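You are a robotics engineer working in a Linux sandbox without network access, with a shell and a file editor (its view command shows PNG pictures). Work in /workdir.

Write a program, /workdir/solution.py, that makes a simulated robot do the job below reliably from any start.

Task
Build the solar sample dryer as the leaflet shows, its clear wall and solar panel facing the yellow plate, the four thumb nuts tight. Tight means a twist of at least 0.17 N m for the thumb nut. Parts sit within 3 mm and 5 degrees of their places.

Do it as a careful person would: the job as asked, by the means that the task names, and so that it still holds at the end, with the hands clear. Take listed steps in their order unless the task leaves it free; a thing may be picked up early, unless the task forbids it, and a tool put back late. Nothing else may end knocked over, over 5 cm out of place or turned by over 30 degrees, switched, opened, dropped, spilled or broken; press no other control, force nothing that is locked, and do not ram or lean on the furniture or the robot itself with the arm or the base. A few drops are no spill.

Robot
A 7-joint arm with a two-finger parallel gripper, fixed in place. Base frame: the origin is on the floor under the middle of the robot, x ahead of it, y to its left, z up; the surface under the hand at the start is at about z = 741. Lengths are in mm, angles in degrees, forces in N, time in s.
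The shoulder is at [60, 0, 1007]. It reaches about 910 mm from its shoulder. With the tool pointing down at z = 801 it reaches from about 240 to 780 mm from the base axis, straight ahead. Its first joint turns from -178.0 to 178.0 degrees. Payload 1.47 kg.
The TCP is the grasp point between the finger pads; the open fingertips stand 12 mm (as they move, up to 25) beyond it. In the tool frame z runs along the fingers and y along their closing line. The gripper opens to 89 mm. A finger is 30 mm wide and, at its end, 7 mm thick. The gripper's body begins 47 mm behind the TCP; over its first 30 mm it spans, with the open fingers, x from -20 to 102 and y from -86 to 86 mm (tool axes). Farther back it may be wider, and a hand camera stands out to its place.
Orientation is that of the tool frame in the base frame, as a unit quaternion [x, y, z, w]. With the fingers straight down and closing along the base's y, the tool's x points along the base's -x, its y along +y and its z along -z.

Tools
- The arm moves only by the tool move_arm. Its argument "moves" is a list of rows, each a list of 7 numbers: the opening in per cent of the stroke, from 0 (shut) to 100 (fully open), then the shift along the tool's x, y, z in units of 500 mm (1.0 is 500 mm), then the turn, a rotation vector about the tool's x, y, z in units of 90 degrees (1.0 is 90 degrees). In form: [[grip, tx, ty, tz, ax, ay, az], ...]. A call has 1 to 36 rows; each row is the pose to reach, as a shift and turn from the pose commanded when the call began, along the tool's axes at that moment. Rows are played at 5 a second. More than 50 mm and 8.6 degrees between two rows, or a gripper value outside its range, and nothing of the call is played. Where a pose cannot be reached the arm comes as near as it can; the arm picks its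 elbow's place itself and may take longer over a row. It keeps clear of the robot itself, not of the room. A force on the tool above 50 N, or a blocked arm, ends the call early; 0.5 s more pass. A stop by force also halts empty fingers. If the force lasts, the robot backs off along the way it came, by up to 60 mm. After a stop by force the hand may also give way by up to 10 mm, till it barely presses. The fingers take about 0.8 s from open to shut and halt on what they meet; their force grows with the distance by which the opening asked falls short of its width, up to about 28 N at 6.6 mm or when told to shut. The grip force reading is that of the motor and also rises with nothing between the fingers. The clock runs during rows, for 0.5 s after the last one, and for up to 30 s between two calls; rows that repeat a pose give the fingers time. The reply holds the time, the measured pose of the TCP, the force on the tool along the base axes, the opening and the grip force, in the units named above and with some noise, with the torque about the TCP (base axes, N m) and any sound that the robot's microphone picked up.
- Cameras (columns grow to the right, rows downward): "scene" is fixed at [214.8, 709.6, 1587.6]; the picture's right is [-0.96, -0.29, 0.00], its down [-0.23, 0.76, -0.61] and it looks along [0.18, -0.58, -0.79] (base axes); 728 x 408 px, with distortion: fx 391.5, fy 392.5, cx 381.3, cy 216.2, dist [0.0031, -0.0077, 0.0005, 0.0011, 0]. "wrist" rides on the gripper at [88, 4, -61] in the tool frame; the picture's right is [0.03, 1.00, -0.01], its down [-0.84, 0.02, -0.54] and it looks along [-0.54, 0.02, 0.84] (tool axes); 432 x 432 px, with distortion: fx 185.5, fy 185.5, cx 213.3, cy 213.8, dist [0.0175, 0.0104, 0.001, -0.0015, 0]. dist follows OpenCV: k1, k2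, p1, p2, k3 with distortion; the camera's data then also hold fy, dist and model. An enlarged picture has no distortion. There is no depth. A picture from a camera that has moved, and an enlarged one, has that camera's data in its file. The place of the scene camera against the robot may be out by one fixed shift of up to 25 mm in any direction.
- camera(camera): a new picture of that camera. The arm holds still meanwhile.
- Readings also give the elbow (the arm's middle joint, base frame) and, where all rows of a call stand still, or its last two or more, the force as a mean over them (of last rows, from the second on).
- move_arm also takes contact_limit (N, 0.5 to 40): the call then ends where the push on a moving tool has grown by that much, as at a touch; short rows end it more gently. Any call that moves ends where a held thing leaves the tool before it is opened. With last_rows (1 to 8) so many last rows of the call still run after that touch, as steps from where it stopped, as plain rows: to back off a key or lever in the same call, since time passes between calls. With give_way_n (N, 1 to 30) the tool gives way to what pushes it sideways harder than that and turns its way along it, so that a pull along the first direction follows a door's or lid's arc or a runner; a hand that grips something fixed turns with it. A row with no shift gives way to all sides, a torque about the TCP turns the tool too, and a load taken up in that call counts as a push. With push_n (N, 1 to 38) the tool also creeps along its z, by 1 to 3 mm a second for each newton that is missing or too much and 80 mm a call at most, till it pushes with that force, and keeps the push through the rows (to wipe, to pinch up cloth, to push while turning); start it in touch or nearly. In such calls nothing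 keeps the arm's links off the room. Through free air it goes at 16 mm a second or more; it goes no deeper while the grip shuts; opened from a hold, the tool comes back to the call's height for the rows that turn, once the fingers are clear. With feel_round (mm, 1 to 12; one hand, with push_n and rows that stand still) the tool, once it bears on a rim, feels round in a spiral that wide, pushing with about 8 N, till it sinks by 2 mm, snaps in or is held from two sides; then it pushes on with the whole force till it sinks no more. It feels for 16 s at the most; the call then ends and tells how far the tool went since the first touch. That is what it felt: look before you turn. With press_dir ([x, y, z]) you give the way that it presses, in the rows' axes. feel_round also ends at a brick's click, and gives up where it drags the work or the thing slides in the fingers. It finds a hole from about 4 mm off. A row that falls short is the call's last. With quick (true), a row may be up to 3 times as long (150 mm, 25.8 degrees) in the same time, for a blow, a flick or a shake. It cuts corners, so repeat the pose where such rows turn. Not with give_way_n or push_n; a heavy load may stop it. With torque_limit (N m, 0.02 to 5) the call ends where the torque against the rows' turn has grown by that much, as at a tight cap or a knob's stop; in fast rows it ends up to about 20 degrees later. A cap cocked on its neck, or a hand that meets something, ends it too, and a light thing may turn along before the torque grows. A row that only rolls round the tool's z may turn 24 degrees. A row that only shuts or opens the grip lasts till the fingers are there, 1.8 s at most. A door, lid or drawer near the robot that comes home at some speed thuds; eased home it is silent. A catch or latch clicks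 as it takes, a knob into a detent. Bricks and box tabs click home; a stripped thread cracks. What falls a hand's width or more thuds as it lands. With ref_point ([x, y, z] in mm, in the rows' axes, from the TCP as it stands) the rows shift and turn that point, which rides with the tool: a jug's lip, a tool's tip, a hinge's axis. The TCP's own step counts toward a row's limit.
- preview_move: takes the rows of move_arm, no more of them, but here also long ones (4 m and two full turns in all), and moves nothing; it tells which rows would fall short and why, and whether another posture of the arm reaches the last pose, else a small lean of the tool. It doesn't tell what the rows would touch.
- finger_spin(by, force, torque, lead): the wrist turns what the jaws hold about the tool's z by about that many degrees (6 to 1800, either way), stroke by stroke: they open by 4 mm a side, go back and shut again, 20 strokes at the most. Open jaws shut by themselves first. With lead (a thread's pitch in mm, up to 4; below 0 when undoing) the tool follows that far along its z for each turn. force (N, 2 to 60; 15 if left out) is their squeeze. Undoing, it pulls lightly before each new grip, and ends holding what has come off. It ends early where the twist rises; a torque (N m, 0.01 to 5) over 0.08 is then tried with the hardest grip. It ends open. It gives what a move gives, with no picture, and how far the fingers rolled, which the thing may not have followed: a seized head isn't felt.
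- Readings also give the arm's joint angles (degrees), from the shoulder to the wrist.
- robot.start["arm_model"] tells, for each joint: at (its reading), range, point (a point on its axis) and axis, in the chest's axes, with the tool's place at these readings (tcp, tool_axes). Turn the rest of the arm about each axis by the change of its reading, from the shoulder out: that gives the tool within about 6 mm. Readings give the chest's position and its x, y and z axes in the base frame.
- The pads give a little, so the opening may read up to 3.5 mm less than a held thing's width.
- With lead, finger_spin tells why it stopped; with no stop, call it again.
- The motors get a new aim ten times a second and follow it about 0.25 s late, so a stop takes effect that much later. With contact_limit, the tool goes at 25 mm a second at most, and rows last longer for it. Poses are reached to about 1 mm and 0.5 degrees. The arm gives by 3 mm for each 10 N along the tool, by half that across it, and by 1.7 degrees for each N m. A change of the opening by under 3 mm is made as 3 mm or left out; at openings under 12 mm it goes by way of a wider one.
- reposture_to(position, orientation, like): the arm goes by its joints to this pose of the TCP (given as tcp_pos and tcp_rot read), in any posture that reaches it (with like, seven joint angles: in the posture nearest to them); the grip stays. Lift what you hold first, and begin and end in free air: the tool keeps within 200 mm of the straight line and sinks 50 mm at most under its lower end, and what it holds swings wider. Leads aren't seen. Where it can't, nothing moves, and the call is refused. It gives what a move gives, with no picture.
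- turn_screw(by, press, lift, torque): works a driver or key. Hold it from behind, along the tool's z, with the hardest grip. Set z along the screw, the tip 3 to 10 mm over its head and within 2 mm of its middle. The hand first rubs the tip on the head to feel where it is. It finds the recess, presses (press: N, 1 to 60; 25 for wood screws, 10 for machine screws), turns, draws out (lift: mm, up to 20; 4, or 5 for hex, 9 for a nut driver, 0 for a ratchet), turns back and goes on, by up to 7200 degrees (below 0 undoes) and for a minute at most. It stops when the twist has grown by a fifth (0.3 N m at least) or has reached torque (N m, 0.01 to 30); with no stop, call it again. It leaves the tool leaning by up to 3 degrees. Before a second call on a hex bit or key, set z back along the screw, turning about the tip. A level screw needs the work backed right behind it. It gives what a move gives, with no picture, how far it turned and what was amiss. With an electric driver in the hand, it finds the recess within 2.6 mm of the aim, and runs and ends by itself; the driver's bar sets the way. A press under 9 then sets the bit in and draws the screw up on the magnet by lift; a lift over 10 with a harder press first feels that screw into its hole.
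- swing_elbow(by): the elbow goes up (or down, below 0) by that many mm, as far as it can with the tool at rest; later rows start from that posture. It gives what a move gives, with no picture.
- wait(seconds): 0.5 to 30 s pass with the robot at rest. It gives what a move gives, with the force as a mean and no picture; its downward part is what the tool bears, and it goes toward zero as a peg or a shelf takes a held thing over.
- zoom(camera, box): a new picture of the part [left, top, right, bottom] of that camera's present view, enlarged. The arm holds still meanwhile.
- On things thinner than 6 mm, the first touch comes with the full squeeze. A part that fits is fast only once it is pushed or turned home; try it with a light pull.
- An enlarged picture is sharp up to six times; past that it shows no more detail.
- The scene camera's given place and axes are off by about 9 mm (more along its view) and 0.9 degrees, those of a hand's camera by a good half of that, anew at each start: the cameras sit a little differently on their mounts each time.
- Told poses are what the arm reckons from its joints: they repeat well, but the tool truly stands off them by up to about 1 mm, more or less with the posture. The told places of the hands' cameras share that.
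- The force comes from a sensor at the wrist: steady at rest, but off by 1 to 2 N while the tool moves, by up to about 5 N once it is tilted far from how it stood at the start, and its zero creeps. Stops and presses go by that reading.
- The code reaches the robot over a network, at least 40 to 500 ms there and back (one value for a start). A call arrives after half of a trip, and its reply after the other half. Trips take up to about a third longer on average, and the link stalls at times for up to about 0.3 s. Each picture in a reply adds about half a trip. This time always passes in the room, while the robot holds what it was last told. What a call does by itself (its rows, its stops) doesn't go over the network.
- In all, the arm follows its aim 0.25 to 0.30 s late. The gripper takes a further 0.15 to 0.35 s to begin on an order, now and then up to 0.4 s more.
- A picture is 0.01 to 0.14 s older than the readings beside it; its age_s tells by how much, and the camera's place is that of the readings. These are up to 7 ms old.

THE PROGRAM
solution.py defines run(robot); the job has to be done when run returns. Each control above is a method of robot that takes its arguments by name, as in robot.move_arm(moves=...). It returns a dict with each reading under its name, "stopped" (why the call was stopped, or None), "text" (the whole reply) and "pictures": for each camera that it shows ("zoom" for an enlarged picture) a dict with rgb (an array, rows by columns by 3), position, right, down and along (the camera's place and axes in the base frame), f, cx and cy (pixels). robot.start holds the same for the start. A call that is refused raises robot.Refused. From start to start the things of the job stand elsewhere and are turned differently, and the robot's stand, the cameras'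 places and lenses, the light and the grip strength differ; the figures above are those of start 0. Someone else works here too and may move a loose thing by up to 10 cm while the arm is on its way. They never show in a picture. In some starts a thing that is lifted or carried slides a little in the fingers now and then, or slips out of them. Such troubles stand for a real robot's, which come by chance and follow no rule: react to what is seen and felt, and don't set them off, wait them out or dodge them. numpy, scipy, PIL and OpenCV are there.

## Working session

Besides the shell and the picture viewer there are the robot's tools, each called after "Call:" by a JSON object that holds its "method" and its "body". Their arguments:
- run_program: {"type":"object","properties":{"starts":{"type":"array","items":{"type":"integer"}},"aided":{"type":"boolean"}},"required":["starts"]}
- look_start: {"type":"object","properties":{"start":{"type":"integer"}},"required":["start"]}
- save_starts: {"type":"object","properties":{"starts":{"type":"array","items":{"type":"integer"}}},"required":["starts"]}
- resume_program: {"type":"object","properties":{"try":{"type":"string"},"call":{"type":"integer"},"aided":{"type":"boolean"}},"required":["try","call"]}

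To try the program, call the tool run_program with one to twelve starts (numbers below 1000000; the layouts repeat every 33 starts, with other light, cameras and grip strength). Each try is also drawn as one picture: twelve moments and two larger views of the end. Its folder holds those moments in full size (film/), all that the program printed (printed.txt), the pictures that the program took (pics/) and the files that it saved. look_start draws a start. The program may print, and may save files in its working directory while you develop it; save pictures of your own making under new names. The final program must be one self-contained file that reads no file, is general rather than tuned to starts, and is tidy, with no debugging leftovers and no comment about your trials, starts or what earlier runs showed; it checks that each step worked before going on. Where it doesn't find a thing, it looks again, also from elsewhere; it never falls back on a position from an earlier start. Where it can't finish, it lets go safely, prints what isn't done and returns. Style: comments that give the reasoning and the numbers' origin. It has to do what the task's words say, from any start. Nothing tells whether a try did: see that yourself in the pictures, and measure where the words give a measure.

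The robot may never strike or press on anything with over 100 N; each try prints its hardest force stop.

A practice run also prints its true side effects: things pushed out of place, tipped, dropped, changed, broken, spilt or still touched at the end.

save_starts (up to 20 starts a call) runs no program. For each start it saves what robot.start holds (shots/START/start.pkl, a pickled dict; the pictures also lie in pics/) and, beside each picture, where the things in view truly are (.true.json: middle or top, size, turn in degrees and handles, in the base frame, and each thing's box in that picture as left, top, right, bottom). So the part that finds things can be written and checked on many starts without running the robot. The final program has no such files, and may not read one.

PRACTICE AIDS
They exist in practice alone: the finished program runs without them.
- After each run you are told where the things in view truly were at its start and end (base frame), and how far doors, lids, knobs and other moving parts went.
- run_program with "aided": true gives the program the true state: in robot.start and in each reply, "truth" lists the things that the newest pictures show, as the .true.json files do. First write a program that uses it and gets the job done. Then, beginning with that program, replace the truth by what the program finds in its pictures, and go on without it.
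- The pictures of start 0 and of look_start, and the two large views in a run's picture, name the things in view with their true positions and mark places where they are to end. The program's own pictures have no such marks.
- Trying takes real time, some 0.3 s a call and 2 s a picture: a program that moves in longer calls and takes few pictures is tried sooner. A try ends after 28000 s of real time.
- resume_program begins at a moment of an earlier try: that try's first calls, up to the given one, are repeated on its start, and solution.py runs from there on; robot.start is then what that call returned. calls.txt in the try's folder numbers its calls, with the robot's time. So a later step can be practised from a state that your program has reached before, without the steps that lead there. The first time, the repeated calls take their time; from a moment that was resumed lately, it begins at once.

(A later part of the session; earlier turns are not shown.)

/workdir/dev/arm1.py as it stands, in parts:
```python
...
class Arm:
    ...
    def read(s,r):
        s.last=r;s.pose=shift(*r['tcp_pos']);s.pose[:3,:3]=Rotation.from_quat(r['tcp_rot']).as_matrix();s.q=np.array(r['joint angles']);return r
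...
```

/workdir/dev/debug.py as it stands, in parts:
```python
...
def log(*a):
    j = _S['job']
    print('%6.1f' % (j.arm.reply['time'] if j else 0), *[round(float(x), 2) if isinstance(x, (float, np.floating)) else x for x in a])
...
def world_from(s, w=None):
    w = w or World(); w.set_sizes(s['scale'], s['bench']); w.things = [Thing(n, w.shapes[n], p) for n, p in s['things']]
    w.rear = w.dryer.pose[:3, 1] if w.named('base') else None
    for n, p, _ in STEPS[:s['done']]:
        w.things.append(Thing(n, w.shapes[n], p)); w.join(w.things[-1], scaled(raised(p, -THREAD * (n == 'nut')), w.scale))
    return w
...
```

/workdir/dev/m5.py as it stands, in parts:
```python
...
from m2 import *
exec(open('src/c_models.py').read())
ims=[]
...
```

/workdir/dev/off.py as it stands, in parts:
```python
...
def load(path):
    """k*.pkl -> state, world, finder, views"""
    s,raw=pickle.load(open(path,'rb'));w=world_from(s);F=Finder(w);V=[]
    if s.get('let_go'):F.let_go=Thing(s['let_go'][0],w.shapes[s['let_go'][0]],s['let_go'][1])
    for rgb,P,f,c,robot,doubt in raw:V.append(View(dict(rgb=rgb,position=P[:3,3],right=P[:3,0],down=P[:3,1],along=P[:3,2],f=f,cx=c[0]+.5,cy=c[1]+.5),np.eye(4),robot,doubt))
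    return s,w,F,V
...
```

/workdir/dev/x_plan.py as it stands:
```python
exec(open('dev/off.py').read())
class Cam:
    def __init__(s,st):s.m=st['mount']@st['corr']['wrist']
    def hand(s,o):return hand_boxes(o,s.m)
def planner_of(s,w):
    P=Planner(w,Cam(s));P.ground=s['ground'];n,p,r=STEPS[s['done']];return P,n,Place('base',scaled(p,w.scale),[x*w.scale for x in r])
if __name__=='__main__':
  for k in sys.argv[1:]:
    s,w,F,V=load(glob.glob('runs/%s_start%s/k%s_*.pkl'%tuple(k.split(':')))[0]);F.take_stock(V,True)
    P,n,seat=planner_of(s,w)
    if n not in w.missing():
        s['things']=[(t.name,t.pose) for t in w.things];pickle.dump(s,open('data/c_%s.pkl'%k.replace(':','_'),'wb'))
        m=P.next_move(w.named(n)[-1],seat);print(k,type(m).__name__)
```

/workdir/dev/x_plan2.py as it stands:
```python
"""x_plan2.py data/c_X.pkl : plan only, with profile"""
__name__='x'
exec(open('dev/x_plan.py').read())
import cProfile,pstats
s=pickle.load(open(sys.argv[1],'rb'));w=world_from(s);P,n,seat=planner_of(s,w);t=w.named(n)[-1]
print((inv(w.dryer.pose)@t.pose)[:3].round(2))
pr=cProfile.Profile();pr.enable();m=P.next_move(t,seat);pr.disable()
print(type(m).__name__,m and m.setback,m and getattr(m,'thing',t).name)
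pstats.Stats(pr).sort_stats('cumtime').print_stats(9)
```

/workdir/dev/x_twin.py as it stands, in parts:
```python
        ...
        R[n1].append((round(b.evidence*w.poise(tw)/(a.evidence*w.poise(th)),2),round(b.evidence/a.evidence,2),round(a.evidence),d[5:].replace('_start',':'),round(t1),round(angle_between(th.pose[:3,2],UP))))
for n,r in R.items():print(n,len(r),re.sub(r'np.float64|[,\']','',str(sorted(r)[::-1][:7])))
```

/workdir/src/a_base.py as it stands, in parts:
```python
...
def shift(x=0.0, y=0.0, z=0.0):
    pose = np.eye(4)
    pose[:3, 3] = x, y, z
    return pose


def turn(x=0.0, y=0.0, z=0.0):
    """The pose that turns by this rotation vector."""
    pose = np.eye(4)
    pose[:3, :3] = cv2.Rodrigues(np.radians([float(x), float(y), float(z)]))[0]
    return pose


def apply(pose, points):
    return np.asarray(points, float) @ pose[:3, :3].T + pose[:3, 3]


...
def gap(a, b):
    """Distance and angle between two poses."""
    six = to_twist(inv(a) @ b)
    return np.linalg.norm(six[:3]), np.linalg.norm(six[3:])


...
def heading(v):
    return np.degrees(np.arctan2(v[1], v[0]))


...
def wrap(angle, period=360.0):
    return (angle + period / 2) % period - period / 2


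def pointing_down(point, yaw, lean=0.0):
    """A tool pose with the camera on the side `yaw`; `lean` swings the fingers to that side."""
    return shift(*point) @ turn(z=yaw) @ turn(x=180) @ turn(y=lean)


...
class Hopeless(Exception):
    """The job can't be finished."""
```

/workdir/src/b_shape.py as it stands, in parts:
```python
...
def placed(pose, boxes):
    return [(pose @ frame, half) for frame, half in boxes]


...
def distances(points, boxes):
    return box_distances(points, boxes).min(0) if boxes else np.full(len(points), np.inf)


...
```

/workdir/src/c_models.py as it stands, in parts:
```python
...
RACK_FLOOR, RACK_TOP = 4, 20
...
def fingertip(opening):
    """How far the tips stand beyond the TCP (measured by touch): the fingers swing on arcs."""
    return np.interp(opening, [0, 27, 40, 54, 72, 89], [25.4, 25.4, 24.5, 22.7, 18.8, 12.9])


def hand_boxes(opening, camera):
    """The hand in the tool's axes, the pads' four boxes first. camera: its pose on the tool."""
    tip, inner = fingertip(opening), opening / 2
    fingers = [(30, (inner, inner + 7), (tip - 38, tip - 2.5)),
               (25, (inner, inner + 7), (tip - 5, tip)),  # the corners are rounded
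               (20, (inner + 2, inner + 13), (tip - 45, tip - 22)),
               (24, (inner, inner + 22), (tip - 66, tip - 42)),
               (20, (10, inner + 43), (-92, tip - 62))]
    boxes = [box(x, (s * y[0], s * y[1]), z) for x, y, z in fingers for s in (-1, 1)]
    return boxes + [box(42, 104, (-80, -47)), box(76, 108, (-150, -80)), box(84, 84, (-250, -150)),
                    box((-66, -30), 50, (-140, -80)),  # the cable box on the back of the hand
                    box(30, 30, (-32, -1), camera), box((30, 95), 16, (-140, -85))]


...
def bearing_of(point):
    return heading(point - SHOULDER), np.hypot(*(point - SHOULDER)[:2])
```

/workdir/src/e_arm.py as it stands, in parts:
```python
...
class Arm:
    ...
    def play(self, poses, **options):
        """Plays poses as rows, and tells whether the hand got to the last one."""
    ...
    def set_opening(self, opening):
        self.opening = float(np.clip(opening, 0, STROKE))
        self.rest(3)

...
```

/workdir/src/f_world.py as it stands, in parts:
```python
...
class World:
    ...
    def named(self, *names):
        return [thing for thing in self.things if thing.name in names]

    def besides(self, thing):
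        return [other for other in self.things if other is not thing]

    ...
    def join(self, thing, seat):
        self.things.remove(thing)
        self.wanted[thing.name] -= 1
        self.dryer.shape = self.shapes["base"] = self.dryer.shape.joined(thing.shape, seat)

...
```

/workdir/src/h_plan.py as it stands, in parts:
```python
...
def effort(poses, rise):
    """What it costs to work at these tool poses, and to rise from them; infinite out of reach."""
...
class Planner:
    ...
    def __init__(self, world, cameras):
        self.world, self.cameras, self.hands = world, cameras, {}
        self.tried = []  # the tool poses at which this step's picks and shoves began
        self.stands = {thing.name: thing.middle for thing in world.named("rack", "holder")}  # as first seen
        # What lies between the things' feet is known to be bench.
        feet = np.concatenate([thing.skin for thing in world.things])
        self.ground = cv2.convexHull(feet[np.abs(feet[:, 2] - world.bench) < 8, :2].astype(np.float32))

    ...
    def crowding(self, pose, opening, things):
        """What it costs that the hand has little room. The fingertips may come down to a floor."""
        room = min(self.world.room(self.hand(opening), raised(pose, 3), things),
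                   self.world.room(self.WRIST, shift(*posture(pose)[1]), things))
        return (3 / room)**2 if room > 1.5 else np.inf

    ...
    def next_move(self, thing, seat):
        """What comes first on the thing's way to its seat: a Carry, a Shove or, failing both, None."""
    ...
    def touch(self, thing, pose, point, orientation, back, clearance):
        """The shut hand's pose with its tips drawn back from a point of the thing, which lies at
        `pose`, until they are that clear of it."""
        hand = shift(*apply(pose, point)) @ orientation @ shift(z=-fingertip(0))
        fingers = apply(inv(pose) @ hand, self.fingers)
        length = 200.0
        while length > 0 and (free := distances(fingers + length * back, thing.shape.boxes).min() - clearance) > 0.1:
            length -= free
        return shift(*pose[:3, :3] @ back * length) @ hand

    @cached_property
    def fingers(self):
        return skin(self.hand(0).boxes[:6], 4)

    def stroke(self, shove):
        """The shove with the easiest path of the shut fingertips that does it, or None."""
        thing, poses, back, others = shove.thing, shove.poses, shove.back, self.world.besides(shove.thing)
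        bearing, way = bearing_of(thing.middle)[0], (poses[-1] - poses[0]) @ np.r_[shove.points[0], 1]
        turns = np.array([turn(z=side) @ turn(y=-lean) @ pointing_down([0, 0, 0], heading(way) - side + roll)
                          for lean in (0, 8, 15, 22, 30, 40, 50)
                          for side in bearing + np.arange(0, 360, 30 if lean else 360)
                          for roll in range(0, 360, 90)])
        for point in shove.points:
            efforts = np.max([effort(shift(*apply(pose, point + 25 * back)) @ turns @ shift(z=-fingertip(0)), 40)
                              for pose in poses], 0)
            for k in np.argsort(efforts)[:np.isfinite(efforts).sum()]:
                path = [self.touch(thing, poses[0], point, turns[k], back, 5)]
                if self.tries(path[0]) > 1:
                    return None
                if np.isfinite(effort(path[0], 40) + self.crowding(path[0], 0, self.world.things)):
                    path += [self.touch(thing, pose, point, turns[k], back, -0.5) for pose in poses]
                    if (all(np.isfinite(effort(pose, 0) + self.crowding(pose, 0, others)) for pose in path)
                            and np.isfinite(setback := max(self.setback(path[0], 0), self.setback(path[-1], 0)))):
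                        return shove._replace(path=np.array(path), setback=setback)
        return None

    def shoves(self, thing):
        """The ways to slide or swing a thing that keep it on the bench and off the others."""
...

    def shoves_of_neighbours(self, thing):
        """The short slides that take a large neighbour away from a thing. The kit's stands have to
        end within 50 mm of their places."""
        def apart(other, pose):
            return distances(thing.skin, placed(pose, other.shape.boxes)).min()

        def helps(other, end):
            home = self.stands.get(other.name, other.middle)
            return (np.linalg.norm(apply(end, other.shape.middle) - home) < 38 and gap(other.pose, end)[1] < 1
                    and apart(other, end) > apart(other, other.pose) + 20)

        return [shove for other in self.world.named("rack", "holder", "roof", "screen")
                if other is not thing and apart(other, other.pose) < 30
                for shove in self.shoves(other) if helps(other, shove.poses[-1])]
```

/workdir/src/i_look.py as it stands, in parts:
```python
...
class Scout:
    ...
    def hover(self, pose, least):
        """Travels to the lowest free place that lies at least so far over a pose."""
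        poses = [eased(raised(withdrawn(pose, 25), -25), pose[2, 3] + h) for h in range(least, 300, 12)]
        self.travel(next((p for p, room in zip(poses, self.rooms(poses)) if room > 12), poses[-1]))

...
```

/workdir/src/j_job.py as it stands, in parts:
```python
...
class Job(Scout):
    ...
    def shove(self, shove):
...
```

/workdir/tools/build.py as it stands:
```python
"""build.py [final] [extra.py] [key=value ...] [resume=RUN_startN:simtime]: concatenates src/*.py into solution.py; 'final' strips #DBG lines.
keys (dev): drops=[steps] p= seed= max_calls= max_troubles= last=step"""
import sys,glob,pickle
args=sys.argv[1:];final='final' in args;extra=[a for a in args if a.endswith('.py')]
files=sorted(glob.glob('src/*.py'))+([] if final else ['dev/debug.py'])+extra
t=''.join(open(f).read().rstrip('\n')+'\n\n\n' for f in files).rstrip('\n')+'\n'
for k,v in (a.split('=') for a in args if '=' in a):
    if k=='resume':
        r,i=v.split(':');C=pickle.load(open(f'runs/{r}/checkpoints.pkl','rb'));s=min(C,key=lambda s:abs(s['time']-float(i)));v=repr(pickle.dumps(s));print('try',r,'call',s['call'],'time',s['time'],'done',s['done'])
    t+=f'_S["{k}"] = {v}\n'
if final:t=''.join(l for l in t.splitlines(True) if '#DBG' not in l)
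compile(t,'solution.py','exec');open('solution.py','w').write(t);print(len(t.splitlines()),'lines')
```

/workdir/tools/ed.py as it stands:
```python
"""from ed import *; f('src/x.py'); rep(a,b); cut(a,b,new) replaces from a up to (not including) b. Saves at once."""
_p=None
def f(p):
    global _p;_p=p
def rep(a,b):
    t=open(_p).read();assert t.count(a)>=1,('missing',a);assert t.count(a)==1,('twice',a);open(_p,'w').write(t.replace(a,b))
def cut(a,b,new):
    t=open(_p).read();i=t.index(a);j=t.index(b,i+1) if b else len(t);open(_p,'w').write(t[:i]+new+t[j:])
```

```bash
cd /workdir && cat > dev/probe_finger.py <<'EOF'
def _probe(self):
    w, arm = self.world, self.arm
    rack = w.named("rack")[0]
    best = None
    for sx in (-1, 1):
        for y in (-50, 0, 50):
            face = rack.pose @ shift(sx * 90 * w.scale, y, RACK_TOP * w.scale) @ turn(z=0 if sx > 0 else 180)
            p = apply(face, [60, 0, 0])
            d = distances(p[None], [b for t in w.besides(rack) if not t.name.endswith("wall") for b in t.boxes]).min()
            if y == -50 and (best is None or d > best[0]): best = d, face
    face = best[1]; log("free", best[0])
    yaw0 = heading(face[:3, 0])
    for opening, roll, hs in ((0, 90, (2, 4, 7, 10, 13, 16)), (63, 90, (3, 8, 15)), (0, 0, (1.5, 3, 6, 10, 16))):
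        yaw = min((yaw0 + roll, yaw0 + roll + 180), key=lambda a: abs(wrap(a - bearing_of(face[:3, 3])[0]))) if roll else yaw0
        arm.opening = opening
        def at(out, h): return pointing_down(apply(face, [out, 0, fingertip(opening) - h]), yaw)
        self.hover(at(opening / 2 + 26, 0), 30)
        arm.set_opening(opening)
        for h in hs:
            arm.play([at(opening / 2 + 24, h)], contact_limit=6)
            arm.play([at(opening / 2 + o, h) for o in np.arange(23, 3, -1.0)], contact_limit=3.5)
            p = apply(inv(face), arm.pose[:3, 3])
            log("probe", opening, roll, "depth", fingertip(opening) - p[2], "thick", p[0] - (arm.width / 2 if roll else 0), arm.width, arm.force)
            arm.play([at(opening / 2 + 24, h)])
    raise Hopeless("probe done")
Job.follow_leaflet = _probe
Job.make_room = lambda self: True
Job.calibrate_scene_camera = lambda self: True
EOF
python tools/build.py dev/probe_finger.py; grep -n "def pointing_down" -A8 src/a_base.py; grep -n "def wrap" -A4 src/a_base.py
```

```text
2456 lines
104:def pointing_down(point, yaw, lean=0.0):
105-    """A tool pose with the camera on the side `yaw`; `lean` swings the fingers to that side."""
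106-    return shift(*point) @ turn(z=yaw) @ turn(x=180) @ turn(y=lean)
107-
108-
109-class Trouble(Exception):
110-    """A step did not work out. `where` is a place that is worth a fresh look."""
111-
112-    def __init__(self, what, where=None):
100:def wrap(angle, period=360.0):
101-    return (angle + period / 2) % period - period / 2
102-
103-
104-def pointing_down(point, yaw, lean=0.0):
```

Call:
{"method": "run_program", "body": {"starts": [0,1], "aided": true}}

```text
start 0: the program ran to its end; ended at 235 s after 136 calls; force stops 0; side effects: none; picture: runs/030_start0/film.png
truly, at the start (base frame, mm): dryer base middle [445.0, -73.0, 804.0], turned -90.0 degrees; grooved post middle [285.0, -177.0, 787.0], turned 171.0 degrees; grooved post middle [433.0, -547.0, 787.0], turned 27.0 degrees; grooved post middle [508.0, -237.0, 787.0], turned 141.0 degrees; grooved post middle [293.0, -122.0, 787.0], turned -175.0 degrees; louvred wall middle [505.0, 177.0, 788.0], turned -95.0 degrees; louvred wall middle [539.0, 174.0, 788.0], turned -95.0 degrees; clear wall middle [574.0, 171.0, 788.0], turned -95.0 degrees; black wall middle [609.0, 168.0, 788.0], turned -95.0 degrees; drying screen middle [366.0, 176.0, 760.0], turned -103.0 degrees; drying screen middle [455.0, 451.0, 760.0], turned -126.0 degrees; dryer roof middle [340.0, -344.0, 754.0], turned 179.0 degrees; dryer fan middle [600.0, -71.0, 755.0], turned -162.0 degrees; square mast middle [389.0, -485.0, 783.0], turned -95.0 degrees; solar panel middle [517.0, -453.0, 763.0], turned -174.0 degrees; thumb nut middle [457.0, 137.0, 748.0], turned 68.0 degrees
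truly, at the end (base frame, mm): dryer base middle [445.0, -73.0, 804.0], turned -90.0 degrees; grooved post middle [285.0, -177.0, 787.0], turned 171.0 degrees; grooved post middle [293.0, -122.0, 787.0], turned -175.0 degrees; louvred wall middle [508.0, 173.0, 788.0], turned -95.0 degrees; clear wall middle [574.0, 171.0, 788.0], turned -95.0 degrees; black wall middle [609.0, 168.0, 788.0], turned -95.0 degrees; drying screen middle [366.0, 176.0, 760.0], turned -103.0 degrees; drying screen middle [455.0, 451.0, 760.0], turned -126.0 degrees; dryer roof middle [340.0, -344.0, 754.0], turned 179.0 degrees; thumb nut middle [457.0, 137.0, 748.0], turned 68.0 degrees; thumb nut middle [276.0, 242.0, 748.0], turned 80.0 degrees; thumb nut middle [287.0, 10.0, 748.0], turned 24.0 degrees; thumb nut middle [256.0, -74.0, 748.0], turned 44.0 degrees

start 1: the program ran to its end; ended at 246 s after 138 calls; force stops 0; side effects: none; picture: runs/030_start1/film.png
truly, at the start (base frame, mm): dryer base middle [493.0, 299.0, 802.0], turned -45.0 degrees; grooved post middle [380.0, 151.0, 786.0], turned 140.0 degrees; grooved post middle [463.0, 106.0, 786.0], turned -150.0 degrees; grooved post middle [619.0, 199.0, 786.0], turned 27.0 degrees; grooved post middle [420.0, 77.0, 786.0], turned -44.0 degrees; louvred wall middle [354.0, 460.0, 787.0], turned -47.0 degrees; louvred wall middle [379.0, 483.0, 787.0], turned -47.0 degrees; clear wall middle [403.0, 506.0, 787.0], turned -47.0 degrees; black wall middle [428.0, 530.0, 787.0], turned -47.0 degrees; drying screen middle [247.0, 341.0, 759.0], turned -35.0 degrees; drying screen middle [122.0, 504.0, 759.0], turned -136.0 degrees; dryer roof middle [592.0, 1.0, 754.0], turned 138.0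 degrees; dryer fan middle [773.0, 186.0, 755.0], turned 40.0 degrees; square mast middle [772.0, -67.0, 782.0], turned -47.0 degrees; solar panel middle [780.0, 72.0, 763.0], turned -92.0 degrees; thumb nut middle [351.0, 380.0, 748.0], turned -112.0 degrees
truly, at the end (base frame, mm): dryer base middle [493.0, 299.0, 802.0], turned -45.0 degrees; grooved post middle [380.0, 151.0, 786.0], turned 140.0 degrees; grooved post middle [463.0, 106.0, 786.0], turned -150.0 degrees; grooved post middle [619.0, 199.0, 786.0], turned 27.0 degrees; grooved post middle [420.0, 77.0, 786.0], turned -44.0 degrees; louvred wall middle [358.0, 460.0, 787.0], turned -47.0 degrees; louvred wall middle [379.0, 483.0, 787.0], turned -47.0 degrees; clear wall middle [403.0, 506.0, 787.0], turned -47.0 degrees; black wall middle [428.0, 530.0, 787.0], turned -47.0 degrees; drying screen middle [247.0, 341.0, 759.0], turned -35.0 degrees; drying screen middle [122.0, 504.0, 759.0], turned -136.0 degrees; dryer roof middle [592.0, 1.0, 754.0], turned 138.0 degrees; dryer fan middle [773.0, 186.0, 755.0], turned 40.0 degrees; square mast middle [772.0, -67.0, 782.0], turned -47.0 degrees; solar panel middle [780.0, 72.0, 763.0], turned -92.0 degrees; thumb nut middle [351.0, 380.0, 748.0], turned -112.0 degrees
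```

```bash
cd /workdir && grep -hE "probe|free" runs/030_start*/printed.txt
```

```text
 115.9 free 79.59
 159.3 probe 0 90 depth 2.06 thick 16.05 0.0 [0.4 0.8 0.5]
 164.0 probe 0 90 depth 3.06 thick 15.85 0.0 [0.3 1.4 0.9]
 168.4 probe 0 90 depth 6.56 thick 15.77 0.0 [0.3 0.8 0.4]
 173.1 probe 0 90 depth 9.26 thick 15.36 0.0 [0.4 1.4 1.1]
 177.6 probe 0 90 depth 12.56 thick 15.55 0.0 [0.3 1.1 0.7]
 182.2 probe 0 90 depth 15.56 thick 15.66 0.0 [0.5 1.4 0.7]
 193.1 probe 63 90 depth 2.41 thick 7.08 62.7 [0.3 0.9 1. ]
 198.7 probe 63 90 depth 7.31 thick 11.04 62.7 [0.3 1.9 0.9]
 203.8 probe 63 90 depth 14.91 thick 13.82 62.7 [ 0.4  1.4 -0.3]
 214.8 probe 0 0 depth 2.06 thick 14.76 0.0 [0.5 0.5 0.1]
 219.6 probe 0 0 depth 3.26 thick 14.58 0.0 [0.5 0.6 0.2]
 224.3 probe 0 0 depth 5.76 thick 14.76 0.0 [0.  0.5 0.3]
 229.0 probe 0 0 depth 9.56 thick 14.76 0.0 [0.2 0.3 0.6]
 233.7 probe 0 0 depth 15.76 thick 14.66 0.0 [0.1 0.4 0.3]
Stopped, as probe done. Not done: post, post, post, post, black wall, louvred wall, louvred wall, screen, screen, clear wall, roof, nut, nut, nut, nut, fan, mast, panel.
 158.8 free 62.84
 169.9 probe 0 90 depth 0.94 thick 17.49 0.0 [-0.5  1.   0.7]
 174.4 probe 0 90 depth 2.94 thick 17.15 0.0 [-1.1  1.7  1.3]
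 178.8 probe 0 90 depth 6.04 thick 17.64 0.0 [-1.4  1.7  0.9]
 183.2 probe 0 90 depth 9.44 thick 17.64 0.0 [-0.7  0.8  0.2]
 187.6 probe 0 90 depth 11.84 thick 17.57 0.0 [-1.3  1.9  1.1]
 192.0 probe 0 90 depth 14.94 thick 17.36 0.0 [-0.6  1.1  0.5]
 203.5 probe 63 90 depth 2.29 thick 6.31 63.4 [-0.7  1.6  0.3]
 209.1 probe 63 90 depth 7.79 thick 12.25 63.4 [-1.   2.   0.3]
 213.9 probe 63 90 depth 14.49 thick 15.16 62.7 [-0.5  1.3  0.1]
 225.5 probe 0 0 depth 1.54 thick 15.57 0.0 [-0.4  0.9  0.3]
 230.7 probe 0 0 depth 2.64 thick 15.65 0.0 [-0.4  1.   0.1]
 235.5 probe 0 0 depth 5.74 thick 15.46 0.0 [-0.5  0.8  0.4]
 240.4 probe 0 0 depth 9.84 thick 15.79 0.0 [-0.6  0.8  0. ]
 245.2 probe 0 0 depth 15.64 thick 15.66 0.0 [-0.6  1.   0.4]
Stopped, as probe done. Not done: post, post, post, post, black wall, louvred wall, louvred wall, screen, screen, clear wall, roof, nut, nut, nut, nut, fan, mast, panel.
```

```bash
cd /workdir && sed -i 's/for y in (-50, 0, 50):/for y in (-72 * w.scale,):/; s/if y == -50 and (best/if (best/; s/(63, 90, (3, 8, 15)), (0, 0, (1.5, 3, 6, 10, 16))/(63, 90, (2, 4, 7, 10, 13, 16))/' dev/probe_finger.py && python tools/build.py dev/probe_finger.py
```

```text
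2456 lines
```

Call:
{"method": "run_program", "body": {"starts": [0], "aided": true}}

```text
start 0: the program ran to its end; ended at 230 s after 129 calls; force stops 0; side effects: none; picture: runs/031_start0/film.png
truly, at the start (base frame, mm): dryer base middle [445.0, -73.0, 804.0], turned -90.0 degrees; grooved post middle [285.0, -177.0, 787.0], turned 171.0 degrees; grooved post middle [433.0, -547.0, 787.0], turned 27.0 degrees; grooved post middle [508.0, -237.0, 787.0], turned 141.0 degrees; grooved post middle [293.0, -122.0, 787.0], turned -175.0 degrees; louvred wall middle [505.0, 177.0, 788.0], turned -95.0 degrees; louvred wall middle [539.0, 174.0, 788.0], turned -95.0 degrees; clear wall middle [574.0, 171.0, 788.0], turned -95.0 degrees; black wall middle [609.0, 168.0, 788.0], turned -95.0 degrees; drying screen middle [366.0, 176.0, 760.0], turned -103.0 degrees; drying screen middle [455.0, 451.0, 760.0], turned -126.0 degrees; dryer roof middle [340.0, -344.0, 754.0], turned 179.0 degrees; dryer fan middle [600.0, -71.0, 755.0], turned -162.0 degrees; square mast middle [389.0, -485.0, 783.0], turned -95.0 degrees; solar panel middle [517.0, -453.0, 763.0], turned -174.0 degrees; thumb nut middle [457.0, 137.0, 748.0], turned 68.0 degrees
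truly, at the end (base frame, mm): dryer base middle [445.0, -73.0, 804.0], turned -90.0 degrees; grooved post middle [285.0, -177.0, 787.0], turned 171.0 degrees; grooved post middle [508.0, -237.0, 787.0], turned 141.0 degrees; grooved post middle [293.0, -122.0, 787.0], turned -175.0 degrees; louvred wall middle [508.0, 174.0, 788.0], turned -95.0 degrees; louvred wall middle [539.0, 174.0, 788.0], turned -95.0 degrees; clear wall middle [574.0, 171.0, 788.0], turned -95.0 degrees; black wall middle [609.0, 168.0, 788.0], turned -95.0 degrees; drying screen middle [366.0, 176.0, 760.0], turned -103.0 degrees; drying screen middle [455.0, 451.0, 760.0], turned -126.0 degrees; dryer roof middle [340.0, -344.0, 754.0], turned 179.0 degrees; dryer fan middle [600.0, -71.0, 755.0], turned -162.0 degrees; solar panel middle [517.0, -453.0, 763.0], turned -174.0 degrees; thumb nut middle [457.0, 137.0, 748.0], turned 68.0 degrees; thumb nut middle [276.0, 242.0, 748.0], turned 80.0 degrees; thumb nut middle [287.0, 10.0, 748.0], turned 24.0 degrees
```

```bash
cd /workdir && grep -hE "probe|free" runs/031_start*/printed.txt | cut -c1-100
```

```text
 149.0 free 62.58
 163.3 probe 0 90 depth 1.82 thick 6.07 0.0 [0.3 0.6 0. ]
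 169.4 probe 0 90 depth 4.12 thick 6.19 0.0 [ 0.3  2.8 -0.5]
 175.8 probe 0 90 depth 5.92 thick 6.43 0.0 [-0.6  0.4  2.8]
 181.0 probe 0 90 depth 9.72 thick 12.83 0.0 [0.  0.2 0.1]
 186.1 probe 0 90 depth 13.02 thick 12.76 0.0 [ 0.4  0.6 -0.1]
 191.2 probe 0 90 depth 15.52 thick 13.07 0.0 [0.2 0.5 0.3]
 202.2 probe 63 90 depth 2.17 thick 5.38 62.7 [ 0.9  1.8 -0.1]
 208.4 probe 63 90 depth 3.87 thick 5.07 62.7 [ 0.4  1.7 -0.5]
 214.4 probe 63 90 depth 7.17 thick 9.81 62.7 [1.2 2.3 0.2]
 219.6 probe 63 90 depth 9.77 thick 12.62 62.7 [0.6 2.1 0. ]
 224.6 probe 63 90 depth 12.67 thick 13.71 62.7 [ 0.8  1.9 -0.2]
 229.4 probe 63 90 depth 15.77 thick 14.03 62.7 [0.6 0.8 0. ]
Stopped, as probe done. Not done: post, post, post, post, black wall, louvred wall, louvred wall, sc
```

```bash
cd /workdir
PYTHONPATH=tools python - <<'EOF'
from ed import *
f('src/c_models.py')
rep('''               (20, (inner + 2, inner + 13), (tip - 45, tip - 22)),
''','''               (20, (inner + 2, inner + 13.5), (tip - 45, tip - 6.5)),  # a rib, measured by touch
''')
f('src/h_plan.py')
rep('''        self.stands = {thing.name: thing.middle for thing in world.named("rack", "holder")}  # as first seen
''','')
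cut('''    def shoves_of_neighbours''',None,'''    def shoves_of_neighbours(self, thing):
        """The slides that take a large loose neighbour away from a thing."""
        def apart(other, pose):
            return distances(thing.skin, placed(pose, other.shape.boxes)).min()

        return [shove for other in self.world.named("roof", "screen")
                if other is not thing and apart(other, other.pose) < 30 for shove in self.shoves(other)
                if apart(other, shove.poses[-1]) > apart(other, other.pose) + 20]
''')
rep('''                if np.isfinite(effort(path[0], 40) + self.crowding(path[0], 0, self.world.things)):
''','''                if (np.isfinite(effort(path[0], 40) + self.crowding(path[0], 0, self.world.things))
                        and not self.grazes(thing, point, turns[k], back)):
''')
rep('''    @cached_property
    def fingers(self):''','''    def grazes(self, thing, point, orientation, back):
        """Whether the fingers would miss the thing if they came 2 mm higher or to the side."""
        up = thing.pose[2, :3]
        errors = 2 * np.array([0 * up, up, np.cross(up, back), np.cross(back, up)])
        hands = [self.touch(thing, thing.pose, point + error, orientation, back, 0) for error in errors]
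        return any(gap(hands[0], hand)[0] > 8 for hand in hands)

    @cached_property
    def fingers(self):''')
EOF
cat > dev/t_steps.py <<'EOF'
"""t_steps.py dirs: plans the first move at each step's first checkpoint"""
__name__='x'
exec(open('dev/x_plan.py').read())
L=[]
def log(*a):L.append(a)
for d in sys.argv[1:]:
    C=pickle.load(open(d+'/checkpoints.pkl','rb'));out=[];t0=time.time()
    for k in range(18):
        S=[s for s in C if s['done']==k and s['ground'] is not None and s['suspect'] is None]
        if not S:continue
        s=S[0];w=world_from(s);P,n,seat=planner_of(s,w)
        m=next((m for t in w.named(n) if (m:=P.next_move(t,seat))),None)
        out.append('%s:%s'%(n[:3],'NONE' if m is None else type(m).__name__[0]+'%.1f'%sum(u[2] for u in L[-1][2])+'*'*(len(L[-1][2])//2-1)+('b%d'%m.setback if m.setback else '')))
    print(d[5:],'%.0fs'%(time.time()-t0),' '.join(out),flush=True)
EOF
(OMP_NUM_THREADS=1 timeout 570 python dev/t_steps.py runs/028_start{99,102,103,104,109} > /tmp/a.txt 2>&1 & OMP_NUM_THREADS=1 timeout 570 python dev/t_steps.py runs/028_start{110,112,114,115,117} > /tmp/b.txt 2>&1; wait; cat /tmp/a.txt /tmp/b.txt)
```

```text
028_start99 27s pos:C0.0 pos:C0.0 pos:C0.0 pos:C0.1 bla:C0.4 lou:C0.2 lou:C0.2 scr:C0.6 scr:C0.2 cle:C0.4 roo:C0.1 nut:C0.3 nut:C0.3 nut:C1.0 nut:C0.3 fan:C0.2 mas:C0.1 pan:C1.0
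028_start102 28s pos:C0.0 pos:C0.0 pos:C1.0 pos:C1.0 bla:C0.6 lou:C0.2 lou:C0.1 scr:C1.6 scr:C0.3 cle:C1.1 roo:C0.1 nut:C0.3 nut:C0.3 nut:C0.3 nut:C0.3 fan:C0.2 mas:C0.0 pan:C1.3
028_start103 24s pos:C0.3 pos:C0.2 pos:C0.1 pos:C0.1 bla:C0.2 lou:C0.3 lou:C0.4 scr:C1.2 scr:C0.0 cle:C0.2 roo:C0.2 nut:C0.4 nut:C0.3 nut:C0.3 nut:C0.3 fan:C0.2 mas:C0.0 pan:C1.0
028_start104 26s pos:C0.0 pos:C0.0 pos:C0.0 pos:C0.0 bla:C0.4 lou:C0.2 lou:C0.2 scr:C1.2 scr:C0.4 cle:C0.4 roo:C0.1 nut:C0.3 nut:C0.3 nut:C0.3 nut:C0.3 fan:C0.2 mas:C0.1 pan:C3.5
028_start109 26s pos:C0.1 pos:C0.0 pos:C0.0 pos:C0.0 bla:C0.3 lou:C0.5 lou:C0.3 scr:C1.5 scr:C0.1 cle:C0.3 roo:C0.4 nut:C0.5 nut:C0.5 nut:C0.3 nut:C0.4 fan:C0.3 mas:C0.2 pan:S1.8
028_start110 30s pos:C0.2 pos:C0.2 pos:C0.2 pos:C0.0 bla:C0.4 lou:C0.2 lou:C0.2 scr:C0.5 scr:C0.3 cle:C0.4 roo:C0.1 nut:C0.5 nut:C0.4 nut:C0.3 nut:C0.3 fan:C0.5 mas:C0.1 pan:C9.2
028_start112 27s pos:C0.1 pos:C0.1 pos:C0.1 pos:C0.0 bla:C0.4 lou:C0.2 lou:C0.1 scr:C0.7 scr:C0.4 cle:C0.4 roo:C0.1 nut:C0.3 nut:C0.3 nut:C0.7 nut:C0.3 fan:C0.2 mas:C0.0 pan:C1.3
028_start114 26s pos:C0.0 pos:C0.0 pos:C0.0 pos:C0.0 bla:C0.4 lou:C0.2 lou:C0.2 scr:C0.7 scr:C0.3 cle:C0.5 roo:C0.1 nut:C0.3 nut:C0.3 nut:C0.3 nut:C0.3 fan:C1.0 mas:C0.4 pan:C6.9
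028_start115 30s pos:C0.0 pos:C0.0 pos:C0.0 pos:C0.4 bla:C1.1 lou:C0.2 lou:C0.2 scr:C1.1 scr:C0.6 cle:C0.6 roo:C0.1 nut:C0.8 nut:C0.8 nut:C0.6 nut:C0.6 fan:C2.1 mas:C0.0 pan:C11.0
028_start117 25s pos:C0.0 pos:C0.0 pos:C0.0 pos:C0.0 bla:C0.2 lou:C0.4 lou:C0.4 scr:C0.4 scr:C0.1 cle:C0.2 roo:C0.3 nut:C0.3 nut:C0.3 nut:C0.3 nut:C0.3 fan:C0.1 mas:C0.1 pan:C1.1
```

```bash
cd /workdir; cat dev/t_rec2.py | head -60; ls runs/029_start100/k0* data/c_*
```

```text
"""t_rec2.py case numbers | all part nparts: iterate the planner with toy physics for settling."""
import sys;I=sys.argv[1:];sys.argv=['a']
exec(open('dev/drops.py').read().split("log=lambda")[0]);exec("D="+open('dev/t_rec.py').read().split("if __name__=='__main__':\n  C")[0].split("\nD=")[1])
L=[];log=lambda *a:L.append(a);ok=tot=0
for i in (range(int(I[1]),len(D),int(I[2])) if I[0]=='all' else map(int,I)):
    w,p,t,seat=case(i);t0=time.time();s='';d='r%.0f tilt %.0f'%(bearing_of(t.middle)[1],angle_between(t.pose[:3,2],UP))
    for _ in range(9):
        m=p.next_move(t,seat)
        if m is None:s+=' NONE';break
        if isinstance(m,Shove):s+='R' if m.cost==3 else 's';m.thing.pose=fall(w,m.thing,raised(m.poses[-1],1),0*UP);s+='N'*(m.thing is not t)
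        else:
            s+='c'
            if m.place.host=='base':ok+=1;break
            t.pose=p.where(m.place) if m.place.host else fall(w,t,p.where(m.place),0*UP)
    else:s+=' LOOP'
    tot+=1
    if I[0]!='all' or set(s)!={'c'} or time.time()-t0>20:print(i,t.name,d,s,'%.0fs'%(time.time()-t0),flush=True)
print(ok,tot)
data/c_027_44_04.pkl
data/c_027_70_06.pkl
data/c_027_75_02.pkl
data/c_027_80_03.pkl
data/c_028_100_02.pkl
data/c_028_112_04.pkl
data/c_028_112_05.pkl
runs/029_start100/k01_round.pkl
runs/029_start100/k02_round.pkl
runs/029_start100/k03_round.pkl
runs/029_start100/k04_round.pkl
runs/029_start100/k05_round.pkl
runs/029_start100/k06_round.pkl
runs/029_start100/k07_round.pkl
runs/029_start100/k08_round.pkl
runs/029_start100/k09_round.pkl
```

```bash
cd /workdir && (OMP_NUM_THREADS=1 timeout 570 python dev/x_plan2.py data/c_028_100_02.pkl 2>&1 | head -16 > /tmp/a.txt & (OMP_NUM_THREADS=1 timeout 400 python dev/x_plan.py 029:100:04; OMP_NUM_THREADS=1 timeout 160 python dev/t_steps.py runs/025_start41 runs/025_start1 runs/027_start68) > /tmp/b.txt 2>&1; wait; cat /tmp/a.txt /tmp/b.txt | sed 's/np.float64//g; s/array//g' | cut -c1-240)
```

```text
[[ -0.5    0.    -0.87 -89.4 ]
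 [ -0.87  -0.     0.5    1.81]
 [ -0.     1.     0.    31.4 ]]
   0.0 plan nut [(1, 10, (2.7), ([ 49., 506., 784., -37., -26., 125.])), (12, 10, (1.8), ([ 45., 580., 888., -45.,  -0., -90.]))]
   0.0 plan nut [(10, 11, (1.9), ([ 51., 514., 784., -45.,  -1., -44.])), (12, 11, (2.9), ([ 42., 574., 887.,  49.,  26., -62.]))]
   0.0 plan nut [(2, 11, (1.1), ([ 52., 469., 786., -28., -21., -52.])), (12, 11, (2.9), ([ 42., 574., 887.,  49.,  26., -62.]))]
   0.0 plan nut [(8, 47, (1.8), ([ 50., 535., 791., -28., -20., -54.])), (12, 47, (3.5), ([ 42., 571., 882.,  49.,  25., -63.]))]
   0.0 plan nut [(6, 47, (1.8), ([ 50., 552., 791., -29., -20., -55.])), (12, 47, (3.5), ([ 42., 571., 882.,  49.,  25., -63.]))]
   0.0 plan nut [(11, 11, (1.9), ([ 56., 498., 784., -45.,  -4., -39.])), (12, 11, (2.9), ([ 42., 574., 887.,  49.,  26., -62.]))]
   0.0 plan nut [(9, 47, (1.8), ([ 55., 541., 791., -27., -23., -49.])), (12, 47, (3.5), ([ 42., 571., 882.,  49.,  25., -63.]))]
   0.0 plan nut [(7, 47, (2.0), ([ 53., 579., 791., -27., -22., -51.])), (12, 47, (3.5), ([ 42., 571., 882.,  49.,  25., -63.]))]
   0.0 plan nut [(5, 45, (1.6), ([ 50., 603., 792., -23., -16., -55.])), (12, 45, (4.3), ([ 42., 580., 881.,  62.,  -3., -93.]))]
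Shove 25 nut
         80327408 function calls (80327300 primitive calls) in 336.531 seconds

   Ordered by: cumulative time
   0.0 found nut [(([417., 381., 748.]), 0, ([0.91, 4.39]))]
   0.0 plan nut [(2, 4, (0.7), ([  48.,  440.,  773.,  -18.,    8., -113.])), (3, 4, (0.4), ([ 43., 582., 889.,  17., -11.,  58.]))]
   0.0 plan nut [(1, 9, (8.1), ([ 49., 488., 772., -45.,  -6.,  97.])), (3, 9, (2.0), ([ 44., 574., 888., -39.,  23.,  60.]))]
029:100:04 NoneType
025_start41 26s pos:C0.3 pos:C0.2 pos:C0.2 pos:C0.2 bla:C1.0 lou:C0.2 lou:C0.2 scr:C0.7 scr:C0.5 cle:C0.4 roo:C0.1 nut:C0.3 nut:C0.3 nut:C0.3 nut:C0.3 fan:C0.1 mas:C0.0 pan:S0.0
025_start1 28s pos:C0.0 pos:C0.0 pos:C0.0 pos:C0.0 bla:C0.5 lou:C0.3 lou:C0.3 scr:C1.1 scr:C0.3 cle:C0.5 roo:C0.5 nut:C0.3 nut:C0.3 nut:C0.3 nut:C0.3 fan:C0.7 mas:C0.4 pan:S8.6*
027_start68 26s pos:C0.1 pos:C0.0 pos:C0.4 pos:C0.2 bla:C0.4 lou:C0.2 lou:C0.1 scr:C0.3 scr:C2.9 cle:C0.4 roo:C0.3 nut:C0.4 nut:C0.4 nut:C0.4 nut:C0.3 fan:C0.2 mas:C0.0 pan:C2.8
```

```bash
cd /workdir && cat tools/build.py && python tools/build.py && wc -l solution.py src/* && ls runs | tail -20
```

```text
"""build.py [final] [extra.py] [key=value ...] [resume=RUN_startN:simtime]: concatenates src/*.py into solution.py; 'final' strips #DBG lines.
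keys (dev): drops=[steps] p= seed= max_calls= max_troubles= last=step"""
import sys,glob,pickle
args=sys.argv[1:];final='final' in args;extra=[a for a in args if a.endswith('.py')]
files=sorted(glob.glob('src/*.py'))+([] if final else ['dev/debug.py'])+extra
t=''.join(open(f).read().rstrip('\n')+'\n\n\n' for f in files).rstrip('\n')+'\n'
for k,v in (a.split('=') for a in args if '=' in a):
    if k=='resume':
        r,i=v.split(':');C=pickle.load(open(f'runs/{r}/checkpoints.pkl','rb'));s=min(C,key=lambda s:abs(s['time']-float(i)));v=repr(pickle.dumps(s));print('try',r,'call',s['call'],'time',s['time'],'done',s['done'])
    t+=f'_S["{k}"] = {v}\n'
if final:t=''.join(l for l in t.splitlines(True) if '#DBG' not in l)
compile(t,'solution.py','exec');open('solution.py','w').write(t);print(len(t.splitlines()),'lines')
2427 lines
  2427 solution.py
   120 src/a_base.py
   168 src/b_shape.py
   184 src/c_models.py
   284 src/d_view.py
   163 src/e_arm.py
   153 src/f_world.py
   313 src/g_find.py
   321 src/h_plan.py
   223 src/i_look.py
   414 src/j_job.py
  4770 total
027_start78
027_start80
027_start83
027_start85
028_start100
028_start102
028_start103
028_start104
028_start107
028_start109
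028_start110
028_start112
028_start114
028_start115
028_start117
028_start99
029_start100
030_start0
030_start1
031_start0
```

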